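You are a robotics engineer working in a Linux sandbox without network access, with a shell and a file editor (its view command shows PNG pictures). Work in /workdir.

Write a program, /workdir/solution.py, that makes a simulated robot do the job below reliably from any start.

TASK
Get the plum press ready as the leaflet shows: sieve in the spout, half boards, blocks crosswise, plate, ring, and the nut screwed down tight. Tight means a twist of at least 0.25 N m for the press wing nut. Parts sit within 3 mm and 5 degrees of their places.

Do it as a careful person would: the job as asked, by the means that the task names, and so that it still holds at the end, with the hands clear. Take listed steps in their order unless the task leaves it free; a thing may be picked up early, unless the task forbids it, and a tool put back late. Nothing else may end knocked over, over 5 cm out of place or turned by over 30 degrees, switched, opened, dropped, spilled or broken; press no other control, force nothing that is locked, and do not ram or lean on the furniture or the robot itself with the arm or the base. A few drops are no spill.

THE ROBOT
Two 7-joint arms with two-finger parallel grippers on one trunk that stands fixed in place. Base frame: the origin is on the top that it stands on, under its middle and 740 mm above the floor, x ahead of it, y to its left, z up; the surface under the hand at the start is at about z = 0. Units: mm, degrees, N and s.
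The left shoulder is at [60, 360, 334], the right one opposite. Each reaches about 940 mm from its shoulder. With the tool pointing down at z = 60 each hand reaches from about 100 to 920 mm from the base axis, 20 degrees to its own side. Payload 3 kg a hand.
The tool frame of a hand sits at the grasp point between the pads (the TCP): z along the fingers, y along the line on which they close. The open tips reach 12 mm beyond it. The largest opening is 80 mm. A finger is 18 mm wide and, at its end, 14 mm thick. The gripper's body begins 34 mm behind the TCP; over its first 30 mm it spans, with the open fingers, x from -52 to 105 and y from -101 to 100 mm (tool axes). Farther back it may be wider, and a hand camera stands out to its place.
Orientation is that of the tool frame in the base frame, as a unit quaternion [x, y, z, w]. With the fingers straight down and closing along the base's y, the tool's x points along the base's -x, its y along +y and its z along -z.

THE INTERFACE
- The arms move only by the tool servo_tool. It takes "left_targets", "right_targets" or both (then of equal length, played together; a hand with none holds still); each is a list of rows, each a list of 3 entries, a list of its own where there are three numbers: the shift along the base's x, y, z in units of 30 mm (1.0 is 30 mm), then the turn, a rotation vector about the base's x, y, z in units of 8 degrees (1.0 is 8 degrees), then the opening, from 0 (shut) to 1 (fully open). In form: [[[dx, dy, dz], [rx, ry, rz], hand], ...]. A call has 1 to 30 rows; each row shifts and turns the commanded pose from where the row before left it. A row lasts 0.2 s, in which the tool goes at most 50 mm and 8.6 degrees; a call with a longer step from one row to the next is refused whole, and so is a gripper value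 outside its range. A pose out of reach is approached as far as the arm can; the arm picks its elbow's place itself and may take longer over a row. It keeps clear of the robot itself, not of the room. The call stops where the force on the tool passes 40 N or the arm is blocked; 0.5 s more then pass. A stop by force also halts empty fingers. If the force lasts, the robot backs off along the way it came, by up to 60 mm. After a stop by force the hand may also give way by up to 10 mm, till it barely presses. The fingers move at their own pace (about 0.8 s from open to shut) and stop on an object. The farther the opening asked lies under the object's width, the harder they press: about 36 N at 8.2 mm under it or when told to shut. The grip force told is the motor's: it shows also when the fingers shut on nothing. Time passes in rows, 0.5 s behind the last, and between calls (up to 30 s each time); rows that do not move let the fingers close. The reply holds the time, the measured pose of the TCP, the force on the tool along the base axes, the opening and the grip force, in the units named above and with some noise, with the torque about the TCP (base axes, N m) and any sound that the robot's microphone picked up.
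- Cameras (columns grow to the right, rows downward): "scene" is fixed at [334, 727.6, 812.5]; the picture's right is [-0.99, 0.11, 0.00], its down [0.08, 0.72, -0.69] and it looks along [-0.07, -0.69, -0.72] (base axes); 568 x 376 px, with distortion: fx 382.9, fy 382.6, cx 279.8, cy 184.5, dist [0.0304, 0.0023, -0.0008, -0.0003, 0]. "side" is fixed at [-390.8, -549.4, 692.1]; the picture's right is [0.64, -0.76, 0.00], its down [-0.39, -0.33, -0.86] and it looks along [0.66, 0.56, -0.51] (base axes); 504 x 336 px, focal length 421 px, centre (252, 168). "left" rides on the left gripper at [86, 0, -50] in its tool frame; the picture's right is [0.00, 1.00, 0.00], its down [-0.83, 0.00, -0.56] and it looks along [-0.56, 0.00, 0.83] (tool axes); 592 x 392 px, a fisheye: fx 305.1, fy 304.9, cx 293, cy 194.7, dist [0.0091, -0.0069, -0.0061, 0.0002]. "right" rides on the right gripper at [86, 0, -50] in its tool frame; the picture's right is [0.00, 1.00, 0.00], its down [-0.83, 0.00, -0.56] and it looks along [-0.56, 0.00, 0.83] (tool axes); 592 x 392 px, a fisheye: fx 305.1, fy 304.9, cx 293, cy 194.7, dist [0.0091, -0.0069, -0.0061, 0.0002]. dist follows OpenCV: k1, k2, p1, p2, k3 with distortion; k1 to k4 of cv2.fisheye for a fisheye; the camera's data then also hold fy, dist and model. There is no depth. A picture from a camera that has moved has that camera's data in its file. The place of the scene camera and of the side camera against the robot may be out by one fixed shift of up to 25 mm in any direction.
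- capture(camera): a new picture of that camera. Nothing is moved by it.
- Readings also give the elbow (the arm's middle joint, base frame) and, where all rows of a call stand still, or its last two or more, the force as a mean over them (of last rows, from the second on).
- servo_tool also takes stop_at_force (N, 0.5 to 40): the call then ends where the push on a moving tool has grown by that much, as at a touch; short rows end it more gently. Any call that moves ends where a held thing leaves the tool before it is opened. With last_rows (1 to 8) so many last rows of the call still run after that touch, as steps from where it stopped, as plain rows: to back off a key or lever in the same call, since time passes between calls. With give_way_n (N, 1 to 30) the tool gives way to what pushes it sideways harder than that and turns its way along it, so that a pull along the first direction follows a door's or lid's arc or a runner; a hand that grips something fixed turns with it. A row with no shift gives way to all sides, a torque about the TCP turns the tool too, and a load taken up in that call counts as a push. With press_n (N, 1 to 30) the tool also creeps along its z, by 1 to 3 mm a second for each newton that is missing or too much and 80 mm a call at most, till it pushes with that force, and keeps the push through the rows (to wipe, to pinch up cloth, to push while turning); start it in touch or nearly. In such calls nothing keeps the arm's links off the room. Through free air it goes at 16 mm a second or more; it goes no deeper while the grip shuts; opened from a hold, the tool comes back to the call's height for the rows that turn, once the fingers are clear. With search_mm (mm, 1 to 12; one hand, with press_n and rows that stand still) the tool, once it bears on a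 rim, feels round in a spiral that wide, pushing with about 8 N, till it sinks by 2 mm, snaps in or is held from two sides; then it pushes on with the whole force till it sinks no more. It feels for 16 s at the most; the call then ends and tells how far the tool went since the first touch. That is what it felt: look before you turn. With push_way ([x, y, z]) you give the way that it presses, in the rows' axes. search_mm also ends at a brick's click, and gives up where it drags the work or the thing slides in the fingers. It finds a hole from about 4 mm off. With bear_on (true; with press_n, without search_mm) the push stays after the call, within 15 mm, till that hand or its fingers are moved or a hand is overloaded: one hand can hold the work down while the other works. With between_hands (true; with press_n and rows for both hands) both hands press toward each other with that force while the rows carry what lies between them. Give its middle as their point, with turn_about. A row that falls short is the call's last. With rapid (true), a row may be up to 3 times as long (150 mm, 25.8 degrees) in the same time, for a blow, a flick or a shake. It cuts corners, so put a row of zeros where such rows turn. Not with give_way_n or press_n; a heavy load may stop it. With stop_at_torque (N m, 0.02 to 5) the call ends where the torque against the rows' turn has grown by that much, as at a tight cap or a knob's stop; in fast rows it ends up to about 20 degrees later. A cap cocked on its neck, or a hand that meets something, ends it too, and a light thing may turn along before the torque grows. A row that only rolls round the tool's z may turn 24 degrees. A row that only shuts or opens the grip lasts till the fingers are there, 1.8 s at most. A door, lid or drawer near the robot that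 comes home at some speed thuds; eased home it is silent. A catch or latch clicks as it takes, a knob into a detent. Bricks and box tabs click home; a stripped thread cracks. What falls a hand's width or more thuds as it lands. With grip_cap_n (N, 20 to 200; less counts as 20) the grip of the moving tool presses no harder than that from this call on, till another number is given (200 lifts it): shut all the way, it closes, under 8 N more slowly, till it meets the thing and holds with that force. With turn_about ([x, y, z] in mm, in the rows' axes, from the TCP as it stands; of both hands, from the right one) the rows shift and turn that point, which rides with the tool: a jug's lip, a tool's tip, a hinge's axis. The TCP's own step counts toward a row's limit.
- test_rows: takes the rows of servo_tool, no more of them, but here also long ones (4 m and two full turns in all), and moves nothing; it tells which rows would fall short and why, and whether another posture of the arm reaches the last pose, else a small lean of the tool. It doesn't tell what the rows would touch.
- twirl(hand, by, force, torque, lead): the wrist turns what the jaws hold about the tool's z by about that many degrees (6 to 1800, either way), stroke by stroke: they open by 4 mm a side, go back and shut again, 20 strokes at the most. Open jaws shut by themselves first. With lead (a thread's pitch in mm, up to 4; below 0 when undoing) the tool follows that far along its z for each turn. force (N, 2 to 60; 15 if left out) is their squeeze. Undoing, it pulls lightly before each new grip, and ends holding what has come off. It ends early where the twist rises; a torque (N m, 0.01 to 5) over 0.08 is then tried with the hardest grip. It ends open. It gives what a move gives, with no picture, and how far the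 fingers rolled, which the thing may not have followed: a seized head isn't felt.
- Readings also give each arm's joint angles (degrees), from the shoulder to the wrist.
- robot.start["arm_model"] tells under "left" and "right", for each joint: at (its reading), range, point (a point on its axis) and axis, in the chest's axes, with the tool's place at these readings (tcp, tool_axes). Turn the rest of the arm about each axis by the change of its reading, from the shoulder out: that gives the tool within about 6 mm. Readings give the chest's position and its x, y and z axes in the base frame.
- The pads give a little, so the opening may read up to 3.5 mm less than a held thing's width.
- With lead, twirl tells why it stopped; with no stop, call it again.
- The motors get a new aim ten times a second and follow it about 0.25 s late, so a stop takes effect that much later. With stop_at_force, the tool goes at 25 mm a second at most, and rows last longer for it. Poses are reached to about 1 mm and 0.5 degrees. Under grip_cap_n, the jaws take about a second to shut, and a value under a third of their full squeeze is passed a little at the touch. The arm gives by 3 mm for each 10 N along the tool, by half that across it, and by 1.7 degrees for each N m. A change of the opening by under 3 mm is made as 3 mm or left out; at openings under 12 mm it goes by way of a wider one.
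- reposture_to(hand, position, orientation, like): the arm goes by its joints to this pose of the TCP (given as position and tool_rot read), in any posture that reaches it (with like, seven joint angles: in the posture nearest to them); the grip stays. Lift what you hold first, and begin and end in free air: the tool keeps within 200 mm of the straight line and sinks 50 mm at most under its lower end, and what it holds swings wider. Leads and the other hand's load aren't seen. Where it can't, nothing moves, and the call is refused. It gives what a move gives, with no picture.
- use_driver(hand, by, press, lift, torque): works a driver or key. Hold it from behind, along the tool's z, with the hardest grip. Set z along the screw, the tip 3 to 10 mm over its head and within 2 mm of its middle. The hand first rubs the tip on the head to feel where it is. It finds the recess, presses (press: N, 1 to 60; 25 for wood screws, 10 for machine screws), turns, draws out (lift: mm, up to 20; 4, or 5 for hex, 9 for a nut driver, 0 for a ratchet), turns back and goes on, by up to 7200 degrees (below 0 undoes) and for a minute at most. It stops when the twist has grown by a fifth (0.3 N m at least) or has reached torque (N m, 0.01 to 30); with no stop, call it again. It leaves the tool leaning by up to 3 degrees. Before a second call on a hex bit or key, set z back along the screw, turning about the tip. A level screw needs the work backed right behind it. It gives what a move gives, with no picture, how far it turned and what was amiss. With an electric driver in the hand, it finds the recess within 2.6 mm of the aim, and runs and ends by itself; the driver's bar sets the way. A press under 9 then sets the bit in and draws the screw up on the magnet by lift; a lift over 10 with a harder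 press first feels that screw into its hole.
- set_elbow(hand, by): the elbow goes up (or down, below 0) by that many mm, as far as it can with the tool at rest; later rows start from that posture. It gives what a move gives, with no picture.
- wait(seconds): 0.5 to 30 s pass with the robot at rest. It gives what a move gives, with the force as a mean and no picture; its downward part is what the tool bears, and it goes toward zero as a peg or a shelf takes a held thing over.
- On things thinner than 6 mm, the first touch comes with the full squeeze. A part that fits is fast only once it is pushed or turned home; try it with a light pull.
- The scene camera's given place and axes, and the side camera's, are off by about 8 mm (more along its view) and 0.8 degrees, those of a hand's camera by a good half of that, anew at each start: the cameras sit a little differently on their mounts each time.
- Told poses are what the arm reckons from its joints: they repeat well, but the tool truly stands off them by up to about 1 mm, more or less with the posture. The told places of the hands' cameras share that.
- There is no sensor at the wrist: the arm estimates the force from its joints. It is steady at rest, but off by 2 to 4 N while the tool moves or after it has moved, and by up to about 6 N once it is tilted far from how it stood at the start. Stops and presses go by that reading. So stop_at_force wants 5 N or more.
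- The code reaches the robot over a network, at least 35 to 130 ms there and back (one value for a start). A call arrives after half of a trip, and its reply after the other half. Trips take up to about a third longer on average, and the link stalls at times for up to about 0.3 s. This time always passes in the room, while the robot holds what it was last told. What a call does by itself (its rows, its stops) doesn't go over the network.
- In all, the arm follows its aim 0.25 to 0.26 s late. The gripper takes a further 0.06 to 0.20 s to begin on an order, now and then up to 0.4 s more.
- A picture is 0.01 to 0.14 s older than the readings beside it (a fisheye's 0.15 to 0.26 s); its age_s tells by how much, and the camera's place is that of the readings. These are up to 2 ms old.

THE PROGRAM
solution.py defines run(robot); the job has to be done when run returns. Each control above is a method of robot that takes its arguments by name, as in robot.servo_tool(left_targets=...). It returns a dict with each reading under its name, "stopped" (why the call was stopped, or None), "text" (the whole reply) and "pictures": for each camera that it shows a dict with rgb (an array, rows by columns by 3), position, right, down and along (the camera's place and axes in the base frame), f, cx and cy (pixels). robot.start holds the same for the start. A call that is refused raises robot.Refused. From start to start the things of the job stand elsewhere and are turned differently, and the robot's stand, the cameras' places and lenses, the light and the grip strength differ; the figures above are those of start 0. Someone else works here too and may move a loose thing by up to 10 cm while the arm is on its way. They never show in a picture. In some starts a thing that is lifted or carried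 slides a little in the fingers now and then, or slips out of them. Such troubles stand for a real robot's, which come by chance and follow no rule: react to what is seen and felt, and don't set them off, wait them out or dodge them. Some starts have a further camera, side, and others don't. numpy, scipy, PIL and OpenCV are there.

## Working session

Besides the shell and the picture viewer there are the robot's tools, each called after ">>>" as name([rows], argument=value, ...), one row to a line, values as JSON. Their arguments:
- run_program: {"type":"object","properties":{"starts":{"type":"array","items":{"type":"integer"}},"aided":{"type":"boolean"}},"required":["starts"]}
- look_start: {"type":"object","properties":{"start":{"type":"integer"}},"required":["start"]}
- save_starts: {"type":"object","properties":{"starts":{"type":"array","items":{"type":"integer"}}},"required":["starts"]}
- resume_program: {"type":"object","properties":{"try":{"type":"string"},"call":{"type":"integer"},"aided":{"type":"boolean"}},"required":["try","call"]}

Start 0 reads:
t: 0.0
left_position: [519.8, 269.7, 426.9]
left_tool_rot: [0.0, 1.0, 0.0, 0.0]
left_wrist_force: [0.0, 0.0, 0.0]
left_torque: [0.0, 0.0, 0.0]
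left_width: 80.0
left_grasp_force: 0.1
left_joint angles: [4.8, -16.7, 5.6, 122.6, 1.7, 74.0, 9.7]
left_elbow: [47.1, 353.2, 659.8]
right_position: [589.0, -261.9, 400.1]
right_tool_rot: [0.0, 1.0, 0.0, 0.0]
right_wrist_force: [0.0, 0.0, 0.0]
right_torque: [0.0, 0.0, 0.0]
right_width: 80.0
right_grasp_force: 0.0
right_joint angles: [5.6, -4.1, 4.8, 113.2, 0.4, 70.9, 10.2]
right_elbow: [118.9, -347.0, 655.1]
chest position: [-0.2, -0.3, 334.0]
chest axes: [[1.0, 0.0, 0.0], [0.0, 1.0, 0.0], [0.0, 0.0, 1.0]]
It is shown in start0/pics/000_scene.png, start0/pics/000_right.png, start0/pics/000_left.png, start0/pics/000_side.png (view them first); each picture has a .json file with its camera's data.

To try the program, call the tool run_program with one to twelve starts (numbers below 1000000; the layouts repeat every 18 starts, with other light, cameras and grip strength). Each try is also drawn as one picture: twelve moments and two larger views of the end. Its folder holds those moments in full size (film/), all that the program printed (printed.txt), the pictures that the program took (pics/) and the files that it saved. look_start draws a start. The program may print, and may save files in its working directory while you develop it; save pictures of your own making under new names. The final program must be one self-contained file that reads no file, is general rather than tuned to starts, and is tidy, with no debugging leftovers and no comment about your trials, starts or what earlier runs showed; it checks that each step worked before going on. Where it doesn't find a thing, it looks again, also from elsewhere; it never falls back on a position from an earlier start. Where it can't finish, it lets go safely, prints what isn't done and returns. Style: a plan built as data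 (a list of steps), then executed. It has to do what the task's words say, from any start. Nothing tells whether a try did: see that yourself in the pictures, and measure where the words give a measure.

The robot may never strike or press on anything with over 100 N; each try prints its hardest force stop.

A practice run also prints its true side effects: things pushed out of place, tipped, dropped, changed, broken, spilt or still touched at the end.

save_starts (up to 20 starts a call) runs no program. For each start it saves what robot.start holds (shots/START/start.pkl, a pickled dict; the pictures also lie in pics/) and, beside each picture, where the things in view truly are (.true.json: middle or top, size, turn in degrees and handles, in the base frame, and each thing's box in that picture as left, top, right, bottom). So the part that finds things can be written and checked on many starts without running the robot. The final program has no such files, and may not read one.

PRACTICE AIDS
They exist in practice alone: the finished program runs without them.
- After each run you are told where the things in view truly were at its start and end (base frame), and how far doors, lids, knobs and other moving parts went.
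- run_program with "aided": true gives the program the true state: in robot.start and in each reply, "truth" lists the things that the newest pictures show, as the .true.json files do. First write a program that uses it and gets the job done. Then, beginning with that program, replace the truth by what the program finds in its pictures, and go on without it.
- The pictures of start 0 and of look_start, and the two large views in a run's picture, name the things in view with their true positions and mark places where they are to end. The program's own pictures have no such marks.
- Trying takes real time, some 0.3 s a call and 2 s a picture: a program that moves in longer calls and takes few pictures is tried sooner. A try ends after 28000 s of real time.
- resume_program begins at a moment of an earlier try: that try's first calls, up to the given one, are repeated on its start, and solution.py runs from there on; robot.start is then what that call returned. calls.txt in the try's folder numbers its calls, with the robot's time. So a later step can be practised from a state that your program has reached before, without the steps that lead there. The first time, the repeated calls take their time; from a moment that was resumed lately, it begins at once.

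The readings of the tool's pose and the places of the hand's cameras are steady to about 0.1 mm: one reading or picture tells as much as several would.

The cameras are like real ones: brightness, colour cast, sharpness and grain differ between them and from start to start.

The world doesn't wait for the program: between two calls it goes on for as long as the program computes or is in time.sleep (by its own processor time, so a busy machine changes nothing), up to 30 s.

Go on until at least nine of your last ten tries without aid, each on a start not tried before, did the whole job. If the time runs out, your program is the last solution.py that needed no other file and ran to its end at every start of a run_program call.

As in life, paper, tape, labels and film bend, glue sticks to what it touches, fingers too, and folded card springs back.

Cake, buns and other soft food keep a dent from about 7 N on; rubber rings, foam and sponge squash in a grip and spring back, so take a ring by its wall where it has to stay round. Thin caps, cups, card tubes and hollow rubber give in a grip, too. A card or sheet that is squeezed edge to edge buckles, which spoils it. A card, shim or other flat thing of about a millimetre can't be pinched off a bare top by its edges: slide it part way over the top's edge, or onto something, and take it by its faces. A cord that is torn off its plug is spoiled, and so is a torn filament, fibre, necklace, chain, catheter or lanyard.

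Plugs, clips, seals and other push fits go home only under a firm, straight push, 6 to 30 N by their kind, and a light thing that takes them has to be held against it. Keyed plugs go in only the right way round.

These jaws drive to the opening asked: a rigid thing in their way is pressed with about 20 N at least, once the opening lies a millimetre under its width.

```bash
cd /workdir; ls -laR . | head -60; cat start0/pics/*.json
```

```text
.:
total 16
drwxr-xr-x  4 agent agent 4096 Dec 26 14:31 .
drwxr-xr-x 22 root  root  4096 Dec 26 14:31 ..
drwxr-xr-x  2 agent agent 4096 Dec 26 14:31 pics
drwxr-xr-x  3 agent agent 4096 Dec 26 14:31 start0

./pics:
total 8
drwxr-xr-x 2 agent agent 4096 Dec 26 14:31 .
drwxr-xr-x 4 agent agent 4096 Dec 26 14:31 ..

./start0:
total 12
drwxr-xr-x 3 agent agent 4096 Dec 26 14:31 .
drwxr-xr-x 4 agent agent 4096 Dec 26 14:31 ..
drwxr-xr-x 2 agent agent 4096 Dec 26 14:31 pics

./start0/pics:
total 1280
drwxr-xr-x 2 agent agent   4096 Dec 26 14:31 .
drwxr-xr-x 3 agent agent   4096 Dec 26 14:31 ..
-rw-r--r-- 1 agent agent    267 Jan  1  1970 000_left.json
-rw-r--r-- 1 agent agent 370031 Jan  1  1970 000_left.png
-rw-r--r-- 1 agent agent    272 Jan  1  1970 000_right.json
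-rw-r--r-- 1 agent agent 331611 Jan  1  1970 000_right.png
-rw-r--r-- 1 agent agent    274 Jan  1  1970 000_scene.json
-rw-r--r-- 1 agent agent 317896 Jan  1  1970 000_scene.png
-rw-r--r-- 1 agent agent    195 Jan  1  1970 000_side.json
-rw-r--r-- 1 agent agent 259981 Jan  1  1970 000_side.png
{"position": [433.7, 269.6, 476.5], "right": [0.0004, 1.0, 0.0], "down": [0.8267, -0.0004, 0.5626], "along": [0.5626, -0.0002, -0.8267], "f": 305.1, "cx": 293.0, "cy": 194.7, "fy": 304.9, "dist": [0.0091, -0.0069, -0.0061, 0.0002], "model": "fisheye", "age_s": 0.187}{"position": [503.1, -261.3, 450.1], "right": [0.0005, 1.0, -0.0001], "down": [0.8267, -0.0003, 0.5626], "along": [0.5626, -0.0003, -0.8267], "f": 305.1, "cx": 293.0, "cy": 194.7, "fy": 304.9, "dist": [0.0091, -0.0069, -0.0061, 0.0002], "model": "fisheye", "age_s": 0.222}{"position": [334.0, 727.6, 812.5], "right": [-0.9943, 0.1063, 0.0], "down": [0.0766, 0.7164, -0.6935], "along": [-0.0737, -0.6895, -0.7205], "f": 382.9, "cx": 279.8, "cy": 184.5, "fy": 382.6, "dist": [0.0304, 0.0023, -0.0008, -0.0003, 0], "model": "radial", "age_s": 0.091}{"position": [-390.8, -549.4, 692.1], "right": [0.6446, -0.7645, 0.0], "down": [-0.3868, -0.3262, -0.8625], "along": [0.6594, 0.556, -0.506], "f": 420.7, "cx": 252.0, "cy": 168.0, "age_s": 0.063}
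```

View /workdir/start0/pics/000_scene.png

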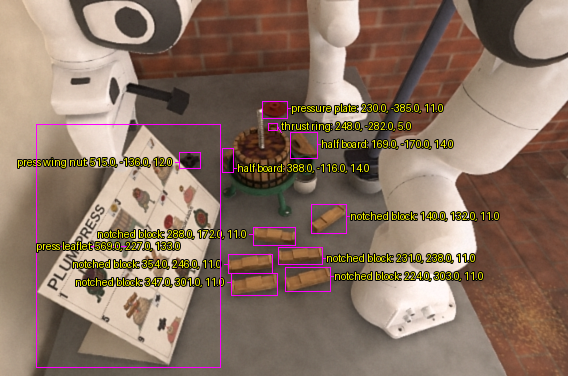

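View /workdir/start0/pics/000_right.png

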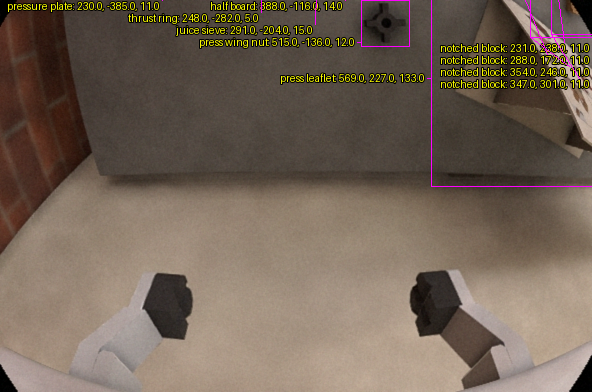

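View /workdir/start0/pics/000_left.png

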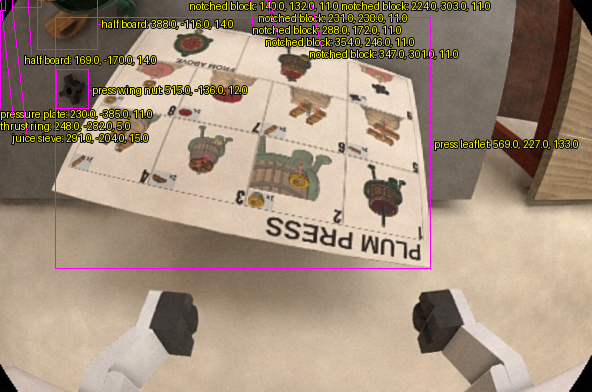

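View /workdir/start0/pics/000_side.png

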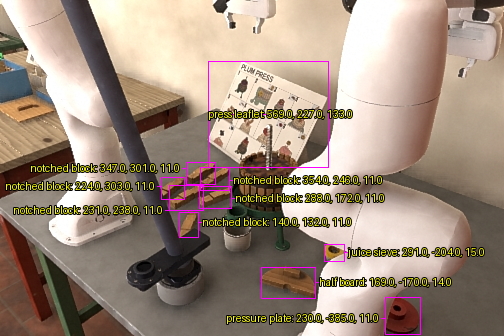

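>>> save_starts(starts=[0,1,2,3,4,5,6,7,8,9,10,11,12,13,14,15,16,17])

```text
shots/0: start.pkl, pics/000_scene.true.json, pics/000_right.true.json, pics/000_left.true.json, pics/000_side.true.json
shots/1: start.pkl, pics/000_scene.true.json, pics/000_right.true.json, pics/000_left.true.json, pics/000_side.true.json
shots/2: start.pkl, pics/000_scene.true.json, pics/000_right.true.json, pics/000_left.true.json, pics/000_side.true.json
shots/3: start.pkl, pics/000_scene.true.json, pics/000_right.true.json, pics/000_left.true.json, pics/000_side.true.json
shots/4: start.pkl, pics/000_scene.true.json, pics/000_right.true.json, pics/000_left.true.json, pics/000_side.true.json
shots/5: start.pkl, pics/000_scene.true.json, pics/000_right.true.json, pics/000_left.true.json, pics/000_side.true.json
shots/6: start.pkl, pics/000_scene.true.json, pics/000_right.true.json, pics/000_left.true.json, pics/000_side.true.json
shots/7: start.pkl, pics/000_scene.true.json, pics/000_right.true.json, pics/000_left.true.json, pics/000_side.true.json
shots/8: start.pkl, pics/000_scene.true.json, pics/000_right.true.json, pics/000_left.true.json, pics/000_side.true.json
shots/9: start.pkl, pics/000_scene.true.json, pics/000_right.true.json, pics/000_left.true.json, pics/000_side.true.json
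shots/10: start.pkl, pics/000_scene.true.json, pics/000_right.true.json, pics/000_left.true.json, pics/000_side.true.json
shots/11: start.pkl, pics/000_scene.true.json, pics/000_right.true.json, pics/000_left.true.json, pics/000_side.true.json
shots/12: start.pkl, pics/000_scene.true.json, pics/000_right.true.json, pics/000_left.true.json, pics/000_side.true.json
shots/13: start.pkl, pics/000_scene.true.json, pics/000_right.true.json, pics/000_left.true.json, pics/000_side.true.json
shots/14: start.pkl, pics/000_scene.true.json, pics/000_right.true.json, pics/000_left.true.json, pics/000_side.true.json
shots/15: start.pkl, pics/000_scene.true.json, pics/000_right.true.json, pics/000_left.true.json, pics/000_side.true.json
shots/16: start.pkl, pics/000_scene.true.json, pics/000_right.true.json, pics/000_left.true.json, pics/000_side.true.json
shots/17: start.pkl, pics/000_scene.true.json, pics/000_right.true.json, pics/000_left.true.json, pics/000_side.true.json
```

```bash
cd /workdir; nproc; free -g; python3 -c "import sys,numpy,scipy,cv2,PIL;print(sys.version,numpy.__version__,scipy.__version__,cv2.__version__,PIL.__version__)"; pip list 2>/dev/null
```

```text
2
               total        used        free      shared  buff/cache   available
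Mem:               3           0           3           0           0           3
Swap:              0           0           0
3.13.15 (main, Aug  5 2026, 12:25:43) [GCC 15.3.0] 2.3.5 1.16.1 4.12.0 12.3.0
```

```bash
cd /workdir; ls shots/0 shots/0/pics; cat shots/0/pics/000_scene.true.json; echo; cat shots/0/pics/000_right.true.json; python3 -c "
import pickle
d=pickle.load(open('shots/0/start.pkl','rb'))
for k,v in d.items():
    if k=='pictures':
        for c,p in v.items(): print(c,{a:(b if a!='rgb' else b.shape) for a,b in p.items()})
    else: print(k,repr(v))
"
```

```text
shots/0:
pics
start.pkl

shots/0/pics:
000_left.json
000_left.png
000_left.true.json
000_right.json
000_right.png
000_right.true.json
000_scene.json
000_scene.png
000_scene.true.json
000_side.json
000_side.png
000_side.true.json
{"time_s": 0.0, "things": [{"name": "half board", "centre": [169.0, -170.0, 14.0], "size": [121.0, 57.0, 28.0], "yaw": -71.0, "tilt": 0, "foot_top_z": [0.0, 28.0], "box": [290, 132, 317, 158]}, {"name": "half board", "centre": [388.0, -116.0, 14.0], "size": [121.0, 57.0, 28.0], "yaw": -73.0, "tilt": 0, "foot_top_z": [0.0, 28.0], "box": [222, 148, 233, 172]}, {"name": "notched block", "centre": [140.0, 132.0, 11.0], "size": [104.0, 24.0, 22.0], "yaw": 33.0, "tilt": 0, "foot_top_z": [0.0, 22.0], "box": [311, 204, 346, 233]}, {"name": "notched block", "centre": [231.0, 238.0, 11.0], "size": [104.0, 24.0, 22.0], "yaw": 0.0, "tilt": 0, "foot_top_z": [0.0, 22.0], "box": [278, 247, 322, 264]}, {"name": "notched block", "centre": [224.0, 303.0, 11.0], "size": [104.0, 24.0, 22.0], "yaw": 9.0, "tilt": 0, "foot_top_z": [0.0, 22.0], "box": [285, 267, 330, 291]}, {"name": "notched block", "centre": [288.0, 172.0, 11.0], "size": [104.0, 24.0, 22.0], "yaw": -15.0, "tilt": 0, "foot_top_z":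 [0.0, 22.0], "box": [253, 227, 295, 245]}, {"name": "notched block", "centre": [354.0, 246.0, 11.0], "size": [104.0, 24.0, 22.0], "yaw": 3.0, "tilt": 0, "foot_top_z": [0.0, 22.0], "box": [228, 254, 272, 273]}, {"name": "notched block", "centre": [347.0, 301.0, 11.0], "size": [104.0, 24.0, 22.0], "yaw": 3.0, "tilt": 0, "foot_top_z": [0.0, 22.0], "box": [231, 273, 277, 295]}, {"name": "pressure plate", "centre": [230.0, -385.0, 11.0], "size": [90.0, 90.0, 21.0], "yaw": -112.0, "tilt": 0, "foot_top_z": [0.0, 21.0], "box": [262, 101, 287, 118]}, {"name": "thrust ring", "centre": [248.0, -282.0, 5.0], "size": [34.0, 34.0, 9.0], "yaw": -82.0, "tilt": 0, "foot_top_z": [0.0, 9.0], "box": [268, 123, 277, 130]}, {"name": "juice sieve", "centre": [291.0, -204.0, 15.0], "size": [44.0, 44.0, 29.0], "yaw": -81.0, "tilt": 0, "foot_top_z": [0.0, 29.0]}, {"name": "press wing nut", "centre": [515.0, -136.0, 12.0], "size": [58.0, 58.0, 24.0], "yaw": -83.0, "tilt": 0, "foot_top_z": [0.0, 24.0], "box": [179, 152, 200, 168]}, {"name": "press leaflet", "centre": [569.0, 227.0, 133.0], "size": [420.0, 193.0, 265.0], "yaw": -104.0, "tilt": 0, "foot_top_z": [0.0, 265.0], "box": [36, 124, 220, 367]}]}
{"time_s": 0.0, "things": [{"name": "half board", "centre": [169.0, -170.0, 14.0], "size": [121.0, 57.0, 28.0], "yaw": -71.0, "tilt": 0, "foot_top_z": [0.0, 28.0]}, {"name": "half board", "centre": [388.0, -116.0, 14.0], "size": [121.0, 57.0, 28.0], "yaw": -73.0, "tilt": 0, "foot_top_z": [0.0, 28.0], "box": [349, -93, 453, -26]}, {"name": "notched block", "centre": [140.0, 132.0, 11.0], "size": [104.0, 24.0, 22.0], "yaw": 33.0, "tilt": 0, "foot_top_z": [0.0, 22.0]}, {"name": "notched block", "centre": [231.0, 238.0, 11.0], "size": [104.0, 24.0, 22.0], "yaw": 0.0, "tilt": 0, "foot_top_z": [0.0, 22.0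], "box": [553, -63, 575, -39]}, {"name": "notched block", "centre": [224.0, 303.0, 11.0], "size": [104.0, 24.0, 22.0], "yaw": 9.0, "tilt": 0, "foot_top_z": [0.0, 22.0]}, {"name": "notched block", "centre": [288.0, 172.0, 11.0], "size": [104.0, 24.0, 22.0], "yaw": -15.0, "tilt": 0, "foot_top_z": [0.0, 22.0], "box": [519, -72, 575, -15]}, {"name": "notched block", "centre": [354.0, 246.0, 11.0], "size": [104.0, 24.0, 22.0], "yaw": 3.0, "tilt": 0, "foot_top_z": [0.0, 22.0], "box": [530, -64, 609, 37]}, {"name": "notched block", "centre": [347.0, 301.0, 11.0], "size": [104.0, 24.0, 22.0], "yaw": 3.0, "tilt": 0, "foot_top_z": [0.0, 22.0], "box": [551, -48, 608, 34]}, {"name": "pressure plate", "centre": [230.0, -385.0, 11.0], "size": [90.0, 90.0, 21.0], "yaw": -112.0, "tilt": 0, "foot_top_z": [0.0, 21.0], "box": [166, -144, 238, -113]}, {"name": "thrust ring", "centre": [248.0, -282.0, 5.0], "size": [34.0, 34.0, 9.0], "yaw": -82.0, "tilt": 0, "foot_top_z": [0.0, 9.0], "box": [265, -147, 292, -133]}, {"name": "juice sieve", "centre": [291.0, -204.0, 15.0], "size": [44.0, 44.0, 29.0], "yaw": -81.0, "tilt": 0, "foot_top_z": [0.0, 29.0], "box": [319, -139, 361, -109]}, {"name": "press wing nut", "centre": [515.0, -136.0, 12.0], "size": [58.0, 58.0, 24.0], "yaw": -83.0, "tilt": 0, "foot_top_z": [0.0, 24.0], "box": [361, 0, 409, 46]}, {"name": "press leaflet", "centre": [569.0, 227.0, 133.0], "size": [420.0, 193.0, 265.0], "yaw": -104.0, "tilt": 0, "foot_top_z": [0.0, 265.0], "box": [431, -30, 635, 186]}]}stopped None
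text 't: 0.0\nleft_position: [519.8, 269.7, 426.9]\nleft_tool_rot: [0.0, 1.0, 0.0, 0.0]\nleft_wrist_force: [0.0, 0.0, 0.0]\nleft_torque: [0.0, 0.0, 0.0]\nleft_width: 80.0\nleft_grasp_force: 0.1\nleft_joint angles: [4.8, -16.7, 5.6, 122.6, 1.7, 74.0, 9.7]\nleft_elbow: [47.1, 353.2, 659.8]\nright_position: [589.0, -261.9, 400.1]\nright_tool_rot: [0.0, 1.0, 0.0, 0.0]\nright_wrist_force: [0.0, 0.0, 0.0]\nright_torque: [0.0, 0.0, 0.0]\nright_width: 80.0\nright_grasp_force: 0.0\nright_joint angles: [5.6, -4.1, 4.8, 113.2, 0.4, 70.9, 10.2]\nright_elbow: [118.9, -347.0, 655.1]\nchest position: [-0.2, -0.3, 334.0]\nchest axes: [[1.0, 0.0, 0.0], [0.0, 1.0, 0.0], [0.0, 0.0, 1.0]]'
t 0.0
left_position [519.8, 269.7, 426.9]
left_tool_rot [0.0, 1.0, 0.0, 0.0]
left_wrist_force [0.0, 0.0, 0.0]
left_torque [0.0, 0.0, 0.0]
left_width 80.0
left_grasp_force 0.1
left_joint angles [4.8, -16.7, 5.6, 122.6, 1.7, 74.0, 9.7]
left_elbow [47.1, 353.2, 659.8]
right_position [589.0, -261.9, 400.1]
right_tool_rot [0.0, 1.0, 0.0, 0.0]
right_wrist_force [0.0, 0.0, 0.0]
right_torque [0.0, 0.0, 0.0]
right_width 80.0
right_grasp_force 0.0
right_joint angles [5.6, -4.1, 4.8, 113.2, 0.4, 70.9, 10.2]
right_elbow [118.9, -347.0, 655.1]
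chest position [-0.2, -0.3, 334.0]
chest axes [[1.0, 0.0, 0.0], [0.0, 1.0, 0.0], [0.0, 0.0, 1.0]]
scene {'position': array([334. , 727.6, 812.5]), 'right': array([-0.9943,  0.1063,  0.    ]), 'down': array([ 0.0766,  0.7164, -0.6935]), 'along': array([-0.0737, -0.6895, -0.7205]), 'f': 382.9, 'cx': 279.8, 'cy': 184.5, 'fy': 382.6, 'dist': array([ 0.0304,  0.0023, -0.0008, -0.0003,  0.    ]), 'model': 'radial', 'age_s': 0.091, 'rgb': (376, 568, 3)}
right {'position': array([ 503.1, -261.3,  450.1]), 'right': array([ 5.e-04,  1.e+00, -1.e-04]), 'down': array([ 8.267e-01, -3.000e-04,  5.626e-01]), 'along': array([ 5.626e-01, -3.000e-04, -8.267e-01]), 'f': 305.1, 'cx': 293.0, 'cy': 194.7, 'fy': 304.9, 'dist': array([ 0.0091, -0.0069, -0.0061,  0.0002]), 'model': 'fisheye', 'age_s': 0.222, 'rgb': (392, 592, 3)}
left {'position': array([433.7, 269.6, 476.5]), 'right': array([4.e-04, 1.e+00, 0.e+00]), 'down': array([ 8.267e-01, -4.000e-04,  5.626e-01]), 'along': array([ 5.626e-01, -2.000e-04, -8.267e-01]), 'f': 305.1, 'cx': 293.0, 'cy': 194.7, 'fy': 304.9, 'dist': array([ 0.0091, -0.0069, -0.0061,  0.0002]), 'model': 'fisheye', 'age_s': 0.187, 'rgb': (392, 592, 3)}
side {'position': array([-390.8, -549.4,  692.1]), 'right': array([ 0.6446, -0.7645,  0.    ]), 'down': array([-0.3868, -0.3262, -0.8625]), 'along': array([ 0.6594,  0.556 , -0.506 ]), 'f': 420.7, 'cx': 252.0, 'cy': 168.0, 'age_s': 0.063, 'rgb': (336, 504, 3)}
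arm_model {'left': {'at': [4.8, -16.73, 5.6, 122.64, 1.66, 74.01, 9.73], 'range': [[-164.0, 164.0], [-99.0, 99.0], [-164.0, 164.0], [6.0, 174.0], [-164.0, 164.0], [-33.0, 179.0], [-209.0, 119.0]], 'point': [[60.0, 360.0, 0.0], [60.0, 360.0, 0.0], [-30.6, 367.6, 302.7], [47.1, 353.0, 326.3], [432.9, 284.6, 299.9], [432.9, 284.6, 299.9], [519.7, 269.8, 192.9]], 'axis': [[0.0, 0.0, -1.0], [0.0837, 0.9965, 0.0], [0.2868, -0.0241, -0.9577], [0.1763, 0.9839, 0.0281], [-0.9476, 0.162, 0.2753], [0.1685, 0.9857, 0.0002], [-0.0003, -0.0002, 1.0]], 'slides': [False, False, False, False, False, False, False], 'tcp': [519.7, 269.8, 92.9], 'tool_axes': [[-1.0, -0.0004, -0.0003], [-0.0004, 1.0, 0.0002], [0.0003, 0.0002, -1.0]]}, 'right': {'at': [5.6, -4.07, 4.77, 113.17, 0.35, 70.88, 10.21], 'range': [[-164.0, 164.0], [-99.0, 99.0], [-164.0, 164.0], [6.0, 174.0], [-164.0, 164.0], [-33.0, 179.0], [-209.0, 119.0]], 'point': [[60.0, -360.0, 0.0], [60.0, -360.0, 0.0], [37.7, -362.2, 315.2], [118.6, -347.4, 321.1], [502.2, -277.6, 273.3], [502.2, -277.6, 273.3], [588.8, -261.9, 166.3]], 'axis': [[0.0, 0.0, 1.0], [-0.0975, 0.9952, 0.0], [-0.0706, -0.0069, 0.9975], [-0.1798, 0.9837, -0.0059], [0.9298, 0.1679, -0.3275], [-0.1778, 0.9841, -0.0001], [0.0, -0.0001, -1.0]], 'slides': [False, False, False, False, False, False, False], 'tcp': [588.8, -261.9, 66.3], 'tool_axes': [[-1.0, -0.0004, 0.0], [-0.0004, 1.0, -0.0001], [0.0, -0.0001, -1.0]]}}
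```

```bash
cd /workdir; mkdir -p tmp; python3 -c "
import cv2,numpy as np
ims=[cv2.imread(f'shots/{i}/pics/000_scene.png') for i in range(18)]
print([i.shape for i in ims])
ims=[cv2.resize(i,(568,376)) for i in ims]
for k in range(2):
    cv2.imwrite(f'tmp/m{k}.png',np.vstack([np.hstack(ims[k*9+r*3:k*9+r*3+3]) for r in range(3)]))
"
```

```text
[(376, 568, 3), (376, 568, 3), (376, 568, 3), (376, 568, 3), (376, 568, 3), (376, 568, 3), (376, 568, 3), (376, 568, 3), (376, 568, 3), (376, 568, 3), (376, 568, 3), (376, 568, 3), (376, 568, 3), (376, 568, 3), (376, 568, 3), (376, 568, 3), (376, 568, 3), (376, 568, 3)]
```

View /workdir/tmp/m0.png

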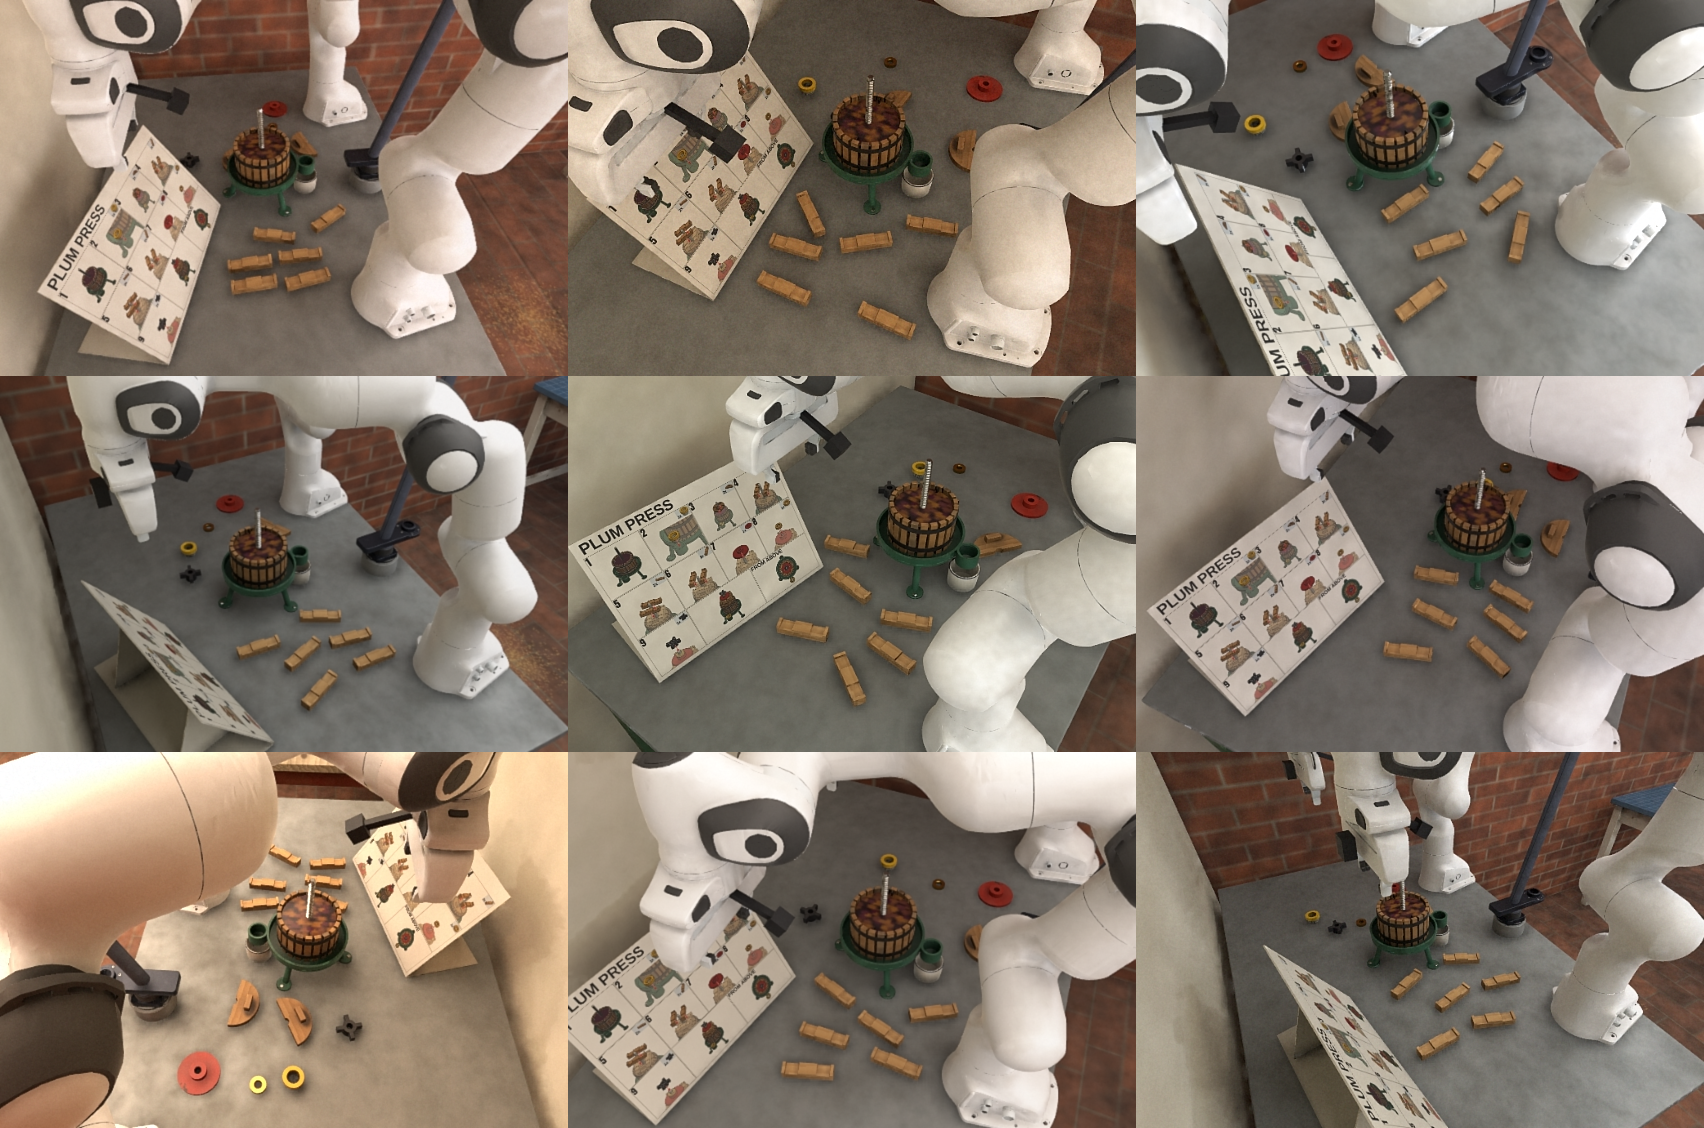

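View /workdir/tmp/m1.png

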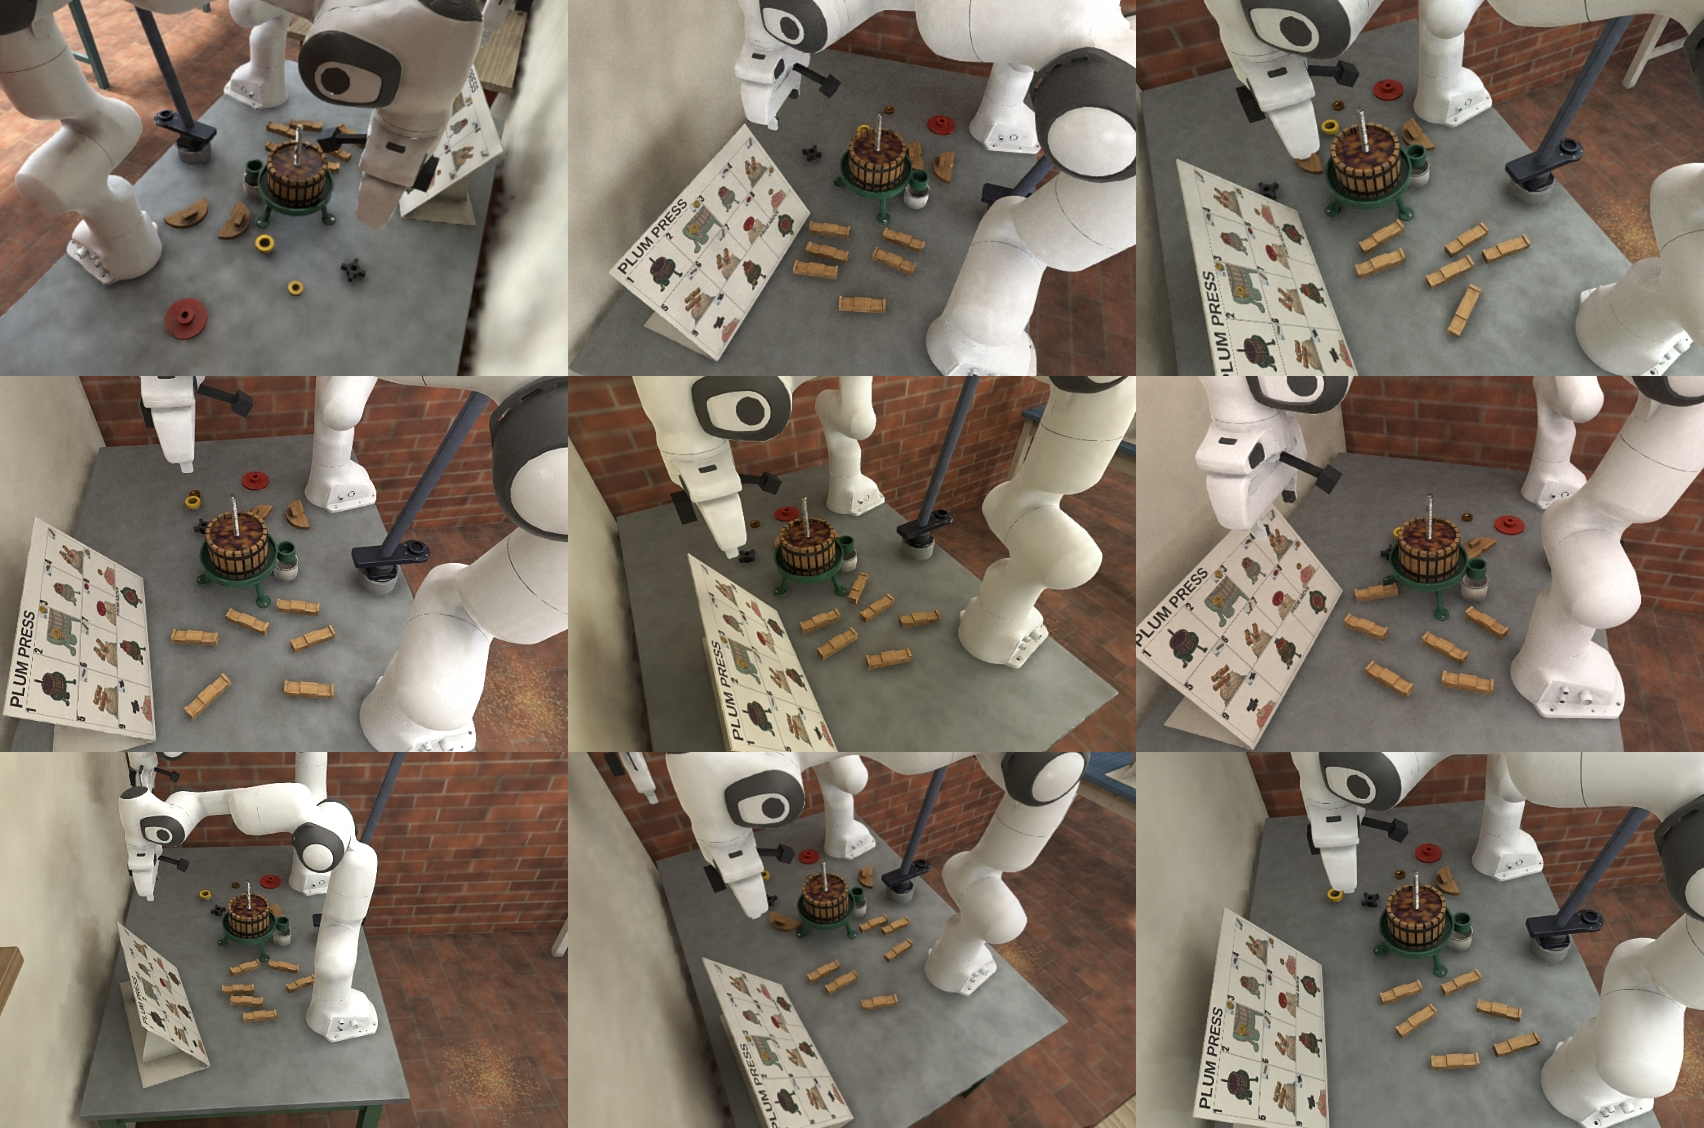

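```bash
cd /workdir; python3 -c "
import json,pickle
for i in range(18):
    d=pickle.load(open(f'shots/{i}/start.pkl','rb'))
    print('==',i,d['left_position'],d['right_position'],d['chest position'],d['pictures']['scene']['position'],list(d['pictures']))
    T={}
    for c in d['pictures']:
        for t in json.load(open(f'shots/{i}/pics/000_{c}.true.json'))['things']:
            T[(t['name'],tuple(t['centre']))]=t
    print('; '.join(f\"{t['name'].split()[-1]} {[int(v) for v in t['centre']]} {int(t['yaw'])} {[int(v) for v in t['size']]}\" for t in T.values()))
"
```

```text
== 0 [519.8, 269.7, 426.9] [589.0, -261.9, 400.1] [-0.2, -0.3, 334.0] [334.  727.6 812.5] ['scene', 'right', 'left', 'side']
board [169, -170, 14] -71 [121, 57, 28]; board [388, -116, 14] -73 [121, 57, 28]; block [140, 132, 11] 33 [104, 24, 22]; block [231, 238, 11] 0 [104, 24, 22]; block [224, 303, 11] 9 [104, 24, 22]; block [288, 172, 11] -15 [104, 24, 22]; block [354, 246, 11] 3 [104, 24, 22]; block [347, 301, 11] 3 [104, 24, 22]; plate [230, -385, 11] -112 [90, 90, 21]; ring [248, -282, 5] -82 [34, 34, 9]; sieve [291, -204, 15] -81 [44, 44, 29]; nut [515, -136, 12] -83 [58, 58, 24]; leaflet [569, 227, 133] -104 [420, 193, 265]
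== 1 [458.0, 511.4, 423.2] [538.4, -28.7, 467.1] [-0.0, -0.1, 333.9] [115.3 735.8 875.5] ['scene', 'right', 'left', 'side']
board [170, 10, 14] -79 [121, 57, 28]; board [373, -56, 14] -99 [121, 57, 28]; block [169, 235, 11] 12 [104, 24, 22]; block [278, 324, 11] 33 [104, 24, 22]; block [182, 456, 11] -1 [104, 24, 22]; block [411, 310, 11] -42 [104, 24, 22]; block [403, 391, 11] 7 [104, 24, 22]; block [382, 478, 11] 0 [104, 24, 22]; plate [174, -208, 11] -59 [90, 90, 21]; ring [429, -202, 5] -99 [34, 34, 9]; sieve [585, -20, 15] -70 [44, 44, 29]; nut [459, 45, 12] -94 [58, 58, 24]; leaflet [590, 341, 133] -90 [420, 193, 265]
== 2 [664.1, 119.7, 402.4] [559.5, -321.9, 435.3] [-0.2, 0.0, 334.0] [581.2 511.7 887.2] ['scene', 'right', 'left', 'side']
board [216, -247, 14] -80 [121, 57, 28]; board [347, -150, 14] -103 [121, 57, 28]; block [138, 115, 11] 19 [104, 24, 22]; block [162, 200, 11] 7 [104, 24, 22]; block [192, 292, 11] 41 [104, 24, 22]; block [339, 105, 11] 4 [104, 24, 22]; block [332, 220, 11] -13 [104, 24, 22]; block [423, 291, 11] 4 [104, 24, 22]; plate [241, -381, 11] -84 [90, 90, 21]; ring [345, -370, 5] -110 [34, 34, 9]; sieve [513, -247, 15] -117 [44, 44, 29]; nut [473, -110, 12] -107 [58, 58, 24]; leaflet [611, 182, 133] -90 [420, 193, 265]
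== 3 [642.4, 105.6, 467.2] [525.3, -360.7, 419.0] [0.1, -0.0, 334.0] [ 710.2  819.8 1001.7] ['scene', 'right', 'left', 'side']
board [218, -268, 14] -60 [121, 57, 28]; board [362, -184, 14] -113 [121, 57, 28]; block [251, 105, 11] -26 [104, 24, 22]; block [219, 198, 11] -9 [104, 24, 22]; block [199, 273, 11] -1 [104, 24, 22]; block [433, 126, 11] -4 [104, 24, 22]; block [346, 189, 11] 20 [104, 24, 22]; block [358, 293, 11] 24 [104, 24, 22]; plate [276, -448, 11] -113 [90, 90, 21]; ring [382, -362, 5] -63 [34, 34, 9]; sieve [472, -276, 15] -125 [44, 44, 29]; nut [500, -180, 12] -101 [58, 58, 24]; leaflet [651, 182, 133] -74 [420, 193, 265]
== 4 [461.2, 305.2, 382.3] [572.0, -160.4, 441.0] [0.1, 0.0, 334.0] [-12.1 792.3 883.9] ['scene', 'right', 'left', 'side']
board [230, -96, 14] -126 [121, 57, 28]; board [402, -123, 14] -99 [121, 57, 28]; block [271, 218, 11] 25 [104, 24, 22]; block [252, 302, 11] -4 [104, 24, 22]; block [284, 395, 11] -31 [104, 24, 22]; block [497, 121, 11] 18 [104, 24, 22]; block [419, 213, 11] -7 [104, 24, 22]; block [426, 364, 11] 23 [104, 24, 22]; plate [218, -278, 11] -95 [90, 90, 21]; ring [434, -306, 5] -57 [34, 34, 9]; sieve [510, -222, 15] -93 [44, 44, 29]; nut [530, -105, 12] -54 [58, 58, 24]; leaflet [632, 393, 133] -98 [420, 193, 265]
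== 5 [533.5, 250.5, 456.9] [513.9, -202.4, 443.9] [-0.0, -0.2, 334.1] [ 172.3  733.2 1010.7] ['scene', 'right', 'left', 'side']
board [178, -127, 14] -89 [121, 57, 28]; board [312, -180, 14] -87 [121, 57, 28]; block [214, 93, 11] -10 [104, 24, 22]; block [203, 166, 11] -18 [104, 24, 22]; block [207, 259, 11] -22 [104, 24, 22]; block [394, 114, 11] 14 [104, 24, 22]; block [355, 213, 11] -4 [104, 24, 22]; block [368, 322, 11] 18 [104, 24, 22]; plate [222, -374, 11] -109 [90, 90, 21]; ring [369, -309, 5] -72 [34, 34, 9]; sieve [394, -200, 15] -103 [44, 44, 29]; nut [479, -135, 12] -89 [58, 58, 24]; leaflet [645, 360, 133] -104 [420, 193, 265]
== 6 [409.6, 531.9, 405.0] [485.8, 4.5, 465.4] [0.1, -0.0, 334.0] [ 313.5 -439.6  905.4] ['scene', 'right', 'left', 'side']
board [216, 2, 14] -99 [121, 57, 28]; board [336, -24, 14] -63 [121, 57, 28]; block [221, 306, 11] 10 [104, 24, 22]; block [239, 380, 11] -5 [104, 24, 22]; block [281, 500, 11] -33 [104, 24, 22]; block [411, 325, 11] -23 [104, 24, 22]; block [397, 400, 11] -6 [104, 24, 22]; block [410, 474, 11] 6 [104, 24, 22]; plate [131, -160, 11] -118 [90, 90, 21]; ring [258, -179, 5] -94 [34, 34, 9]; sieve [330, -165, 15] -98 [44, 44, 29]; nut [451, -45, 12] -77 [58, 58, 24]; leaflet [634, 327, 133] -75 [420, 193, 265]
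== 7 [463.1, 507.3, 440.4] [481.2, 58.7, 425.5] [-0.1, 0.1, 333.9] [120.4 860.3 985.8] ['scene', 'right', 'left', 'side']
board [145, 31, 14] -58 [121, 57, 28]; board [445, 11, 14] -98 [121, 57, 28]; block [187, 254, 11] 31 [104, 24, 22]; block [279, 337, 11] -15 [104, 24, 22]; block [221, 398, 11] -1 [104, 24, 22]; block [409, 285, 11] -18 [104, 24, 22]; block [384, 398, 11] 4 [104, 24, 22]; block [381, 483, 11] 19 [104, 24, 22]; plate [143, -163, 11] -78 [90, 90, 21]; ring [292, -139, 5] -108 [34, 34, 9]; sieve [442, -154, 15] -89 [44, 44, 29]; nut [561, 98, 12] -94 [58, 58, 24]; leaflet [650, 465, 133] -102 [420, 193, 265]
== 8 [495.1, 151.9, 408.8] [482.1, -317.3, 409.3] [-0.1, -0.0, 333.9] [674.1 675.1 715.3] ['scene', 'right', 'left', 'side']
board [198, -227, 14] -98 [121, 57, 28]; board [304, -229, 14] -117 [121, 57, 28]; block [219, 60, 11] -26 [104, 24, 22]; block [172, 184, 11] -11 [104, 24, 22]; block [269, 278, 11] -19 [104, 24, 22]; block [404, 76, 11] 24 [104, 24, 22]; block [318, 173, 11] 14 [104, 24, 22]; block [421, 274, 11] 4 [104, 24, 22]; plate [231, -380, 11] -80 [90, 90, 21]; ring [414, -246, 5] -99 [34, 34, 9]; sieve [551, -332, 15] -79 [44, 44, 29]; nut [495, -246, 12] -91 [58, 58, 24]; leaflet [618, 265, 133] -81 [420, 193, 265]
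== 9 [635.3, 160.9, 476.5] [576.8, -272.5, 405.7] [-0.1, 0.0, 334.0] [ 589.  -701.1  857.1] ['scene', 'right', 'left', 'side']
board [127, -208, 14] -118 [121, 57, 28]; board [247, -169, 14] -84 [121, 57, 28]; block [235, 113, 11] -9 [104, 24, 22]; block [194, 203, 11] 1 [104, 24, 22]; block [249, 260, 11] 18 [104, 24, 22]; block [360, 116, 11] 15 [104, 24, 22]; block [372, 192, 11] -12 [104, 24, 22]; block [395, 279, 11] -25 [104, 24, 22]; plate [274, -439, 11] -87 [90, 90, 21]; ring [455, -270, 5] -125 [34, 34, 9]; sieve [343, -206, 15] -102 [44, 44, 29]; nut [558, -172, 12] -86 [58, 58, 24]; leaflet [640, 271, 133] -71 [420, 193, 265]
== 10 [491.7, 193.7, 410.5] [477.8, -278.7, 390.3] [0.0, 0.2, 334.0] [199.9 740.  916.9] ['scene', 'right', 'left', 'side']
board [183, -148, 14] -87 [121, 57, 28]; board [276, -159, 14] -73 [121, 57, 28]; block [234, 144, 11] -6 [104, 24, 22]; block [243, 210, 11] -8 [104, 24, 22]; block [283, 342, 11] 15 [104, 24, 22]; block [421, 171, 11] 9 [104, 24, 22]; block [404, 237, 11] 2 [104, 24, 22]; block [414, 291, 11] 9 [104, 24, 22]; plate [218, -333, 11] -102 [90, 90, 21]; ring [396, -353, 5] -70 [34, 34, 9]; sieve [440, -207, 15] -81 [44, 44, 29]; nut [563, -72, 12] -90 [58, 58, 24]; leaflet [607, 331, 133] -96 [420, 193, 265]
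== 11 [483.1, -45.2, 380.1] [323.3, -494.3, 397.9] [-0.1, -0.1, 333.9] [515.6 447.1 836.3] ['scene', 'right', 'left', 'side']
board [178, -275, 14] -87 [121, 57, 28]; board [455, -330, 14] -98 [121, 57, 28]; block [376, -27, 11] 10 [104, 24, 22]; block [212, 62, 11] 9 [104, 24, 22]; block [147, 118, 11] -4 [104, 24, 22]; block [404, 31, 11] -3 [104, 24, 22]; block [282, 113, 11] 2 [104, 24, 22]; block [295, 198, 11] 36 [104, 24, 22]; plate [162, -485, 11] -74 [90, 90, 21]; ring [318, -483, 5] -114 [34, 34, 9]; sieve [370, -392, 15] -75 [44, 44, 29]; nut [573, -261, 12] -69 [58, 58, 24]; leaflet [623, 27, 133] -90 [420, 193, 265]; beaker [233, -150, 26] -90 [66, 63, 52]
== 12 [408.6, 41.7, 467.8] [453.4, -420.9, 376.3] [-0.1, -0.1, 334.1] [328.6 610.1 846.9] ['scene', 'right', 'left', 'side']
board [176, -260, 14] -85 [121, 57, 28]; board [296, -268, 14] -121 [121, 57, 28]; block [218, 69, 11] -14 [104, 24, 22]; block [196, 160, 11] 16 [104, 24, 22]; block [225, 279, 11] -11 [104, 24, 22]; block [467, 124, 11] -11 [104, 24, 22]; block [344, 96, 11] -31 [104, 24, 22]; block [437, 267, 11] 40 [104, 24, 22]; plate [283, -444, 11] -89 [90, 90, 21]; ring [479, -395, 5] -89 [34, 34, 9]; sieve [480, -338, 15] -98 [44, 44, 29]; nut [448, -236, 12] -71 [58, 58, 24]
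== 13 [574.1, 143.7, 384.8] [513.7, -296.7, 428.0] [0.1, -0.2, 334.0] [636.8 658.3 744. ] ['scene', 'right', 'left', 'side']
board [212, -234, 14] -89 [121, 57, 28]; board [359, -216, 14] -65 [121, 57, 28]; block [255, 56, 11] 39 [104, 24, 22]; block [249, 146, 11] 10 [104, 24, 22]; block [175, 232, 11] -19 [104, 24, 22]; block [401, 109, 11] -3 [104, 24, 22]; block [395, 192, 11] 7 [104, 24, 22]; block [312, 289, 11] -17 [104, 24, 22]; plate [281, -403, 11] -114 [90, 90, 21]; ring [404, -398, 5] -64 [34, 34, 9]; sieve [518, -338, 15] -108 [44, 44, 29]; nut [484, -232, 12] -67 [58, 58, 24]; leaflet [595, 218, 133] -94 [420, 193, 265]
== 14 [529.4, 450.3, 418.1] [588.0, -41.5, 471.2] [-0.1, 0.0, 334.1] [225.8 935.  797.6] ['scene', 'right', 'left', 'side']
board [248, -25, 14] -122 [121, 57, 28]; board [357, -64, 14] -87 [121, 57, 28]; block [193, 248, 11] -29 [104, 24, 22]; block [277, 339, 11] -23 [104, 24, 22]; block [217, 416, 11] 0 [104, 24, 22]; block [472, 205, 11] 25 [104, 24, 22]; block [464, 318, 11] -13 [104, 24, 22]; block [377, 441, 11] -21 [104, 24, 22]; plate [159, -155, 11] -90 [90, 90, 21]; ring [288, -167, 5] -75 [34, 34, 9]; sieve [463, -26, 15] -79 [44, 44, 29]; nut [471, 56, 12] -73 [58, 58, 24]; leaflet [666, 415, 133] -93 [420, 193, 265]
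== 15 [566.5, 188.9, 411.1] [621.0, -261.0, 454.2] [0.1, 0.1, 334.1] [ 289.  1349.2 1277.2] ['scene', 'right', 'left', 'side']
board [198, -139, 14] -74 [121, 57, 28]; board [320, -212, 14] -86 [121, 57, 28]; block [187, 139, 11] -17 [104, 24, 22]; block [134, 221, 11] 25 [104, 24, 22]; block [276, 350, 11] 4 [104, 24, 22]; block [319, 138, 11] 22 [104, 24, 22]; block [344, 235, 11] 0 [104, 24, 22]; block [317, 287, 11] -9 [104, 24, 22]; plate [207, -364, 11] -109 [90, 90, 21]; ring [353, -346, 5] -120 [34, 34, 9]; sieve [473, -264, 15] -114 [44, 44, 29]; nut [419, -171, 12] -73 [58, 58, 24]; leaflet [582, 350, 133] -72 [420, 193, 265]
== 16 [551.2, 195.1, 427.9] [645.4, -220.6, 475.5] [0.1, -0.1, 333.9] [602.5 700.3 903.4] ['scene', 'right', 'left', 'side']
board [66, -140, 14] -121 [121, 57, 28]; board [441, -74, 14] -54 [121, 57, 28]; block [165, 85, 11] 0 [104, 24, 22]; block [104, 132, 11] 0 [104, 24, 22]; block [154, 222, 11] 9 [104, 24, 22]; block [402, 176, 11] 3 [104, 24, 22]; block [371, 238, 11] 4 [104, 24, 22]; block [308, 350, 11] -18 [104, 24, 22]; plate [206, -366, 11] -125 [90, 90, 21]; ring [259, -238, 5] -111 [34, 34, 9]; sieve [417, -324, 15] -55 [44, 44, 29]; nut [441, -193, 12] -84 [58, 58, 24]; leaflet [623, 368, 133] -88 [420, 193, 265]
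== 17 [481.7, 58.2, 409.1] [535.5, -418.7, 402.2] [-0.0, 0.0, 334.1] [421.6 626.  901.5] ['scene', 'right', 'left', 'side']
board [235, -282, 14] -82 [121, 57, 28]; board [350, -213, 14] -104 [121, 57, 28]; block [254, 83, 11] 19 [104, 24, 22]; block [180, 171, 11] -22 [104, 24, 22]; block [162, 261, 11] 10 [104, 24, 22]; block [407, 91, 11] 15 [104, 24, 22]; block [379, 173, 11] 30 [104, 24, 22]; block [307, 281, 11] -4 [104, 24, 22]; plate [265, -425, 11] -102 [90, 90, 21]; ring [368, -335, 5] -124 [34, 34, 9]; sieve [567, -257, 15] -79 [44, 44, 29]; nut [466, -229, 12] -61 [58, 58, 24]; leaflet [691, 193, 133] -87 [420, 193, 265]
```

>>> look_start(start=6)

```text
t: 0.0
left_position: [409.6, 531.9, 405.0]
left_tool_rot: [0.0, 1.0, -0.001, -0.001]
left_wrist_force: [0.0, 0.0, 0.0]
left_torque: [0.0, 0.0, 0.0]
left_width: 80.0
left_grasp_force: 0.0
left_joint angles: [-24.4, -30.4, -1.6, 137.8, -0.8, 72.8, -25.5]
left_elbow: [-22.2, 325.1, 648.1]
right_position: [485.8, 4.5, 465.4]
right_tool_rot: [0.001, 1.0, 0.0, 0.0]
right_wrist_force: [0.0, 0.0, 0.0]
right_torque: [0.0, 0.0, 0.0]
right_width: 80.0
right_grasp_force: 0.0
right_joint angles: [35.4, -0.4, 5.2, 99.4, 0.0, 81.0, 40.7]
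right_elbow: [120.9, -307.9, 651.1]
chest position: [0.1, -0.0, 334.0]
chest axes: [[1.0, -0.0002, 0.0], [0.0002, 1.0, 0.0], [0.0, 0.0, 1.0]]
pictures: runs/002_start6/pics/000_scene.png, runs/002_start6/pics/000_right.png, runs/002_start6/pics/000_left.png, runs/002_start6/pics/000_side.png
```

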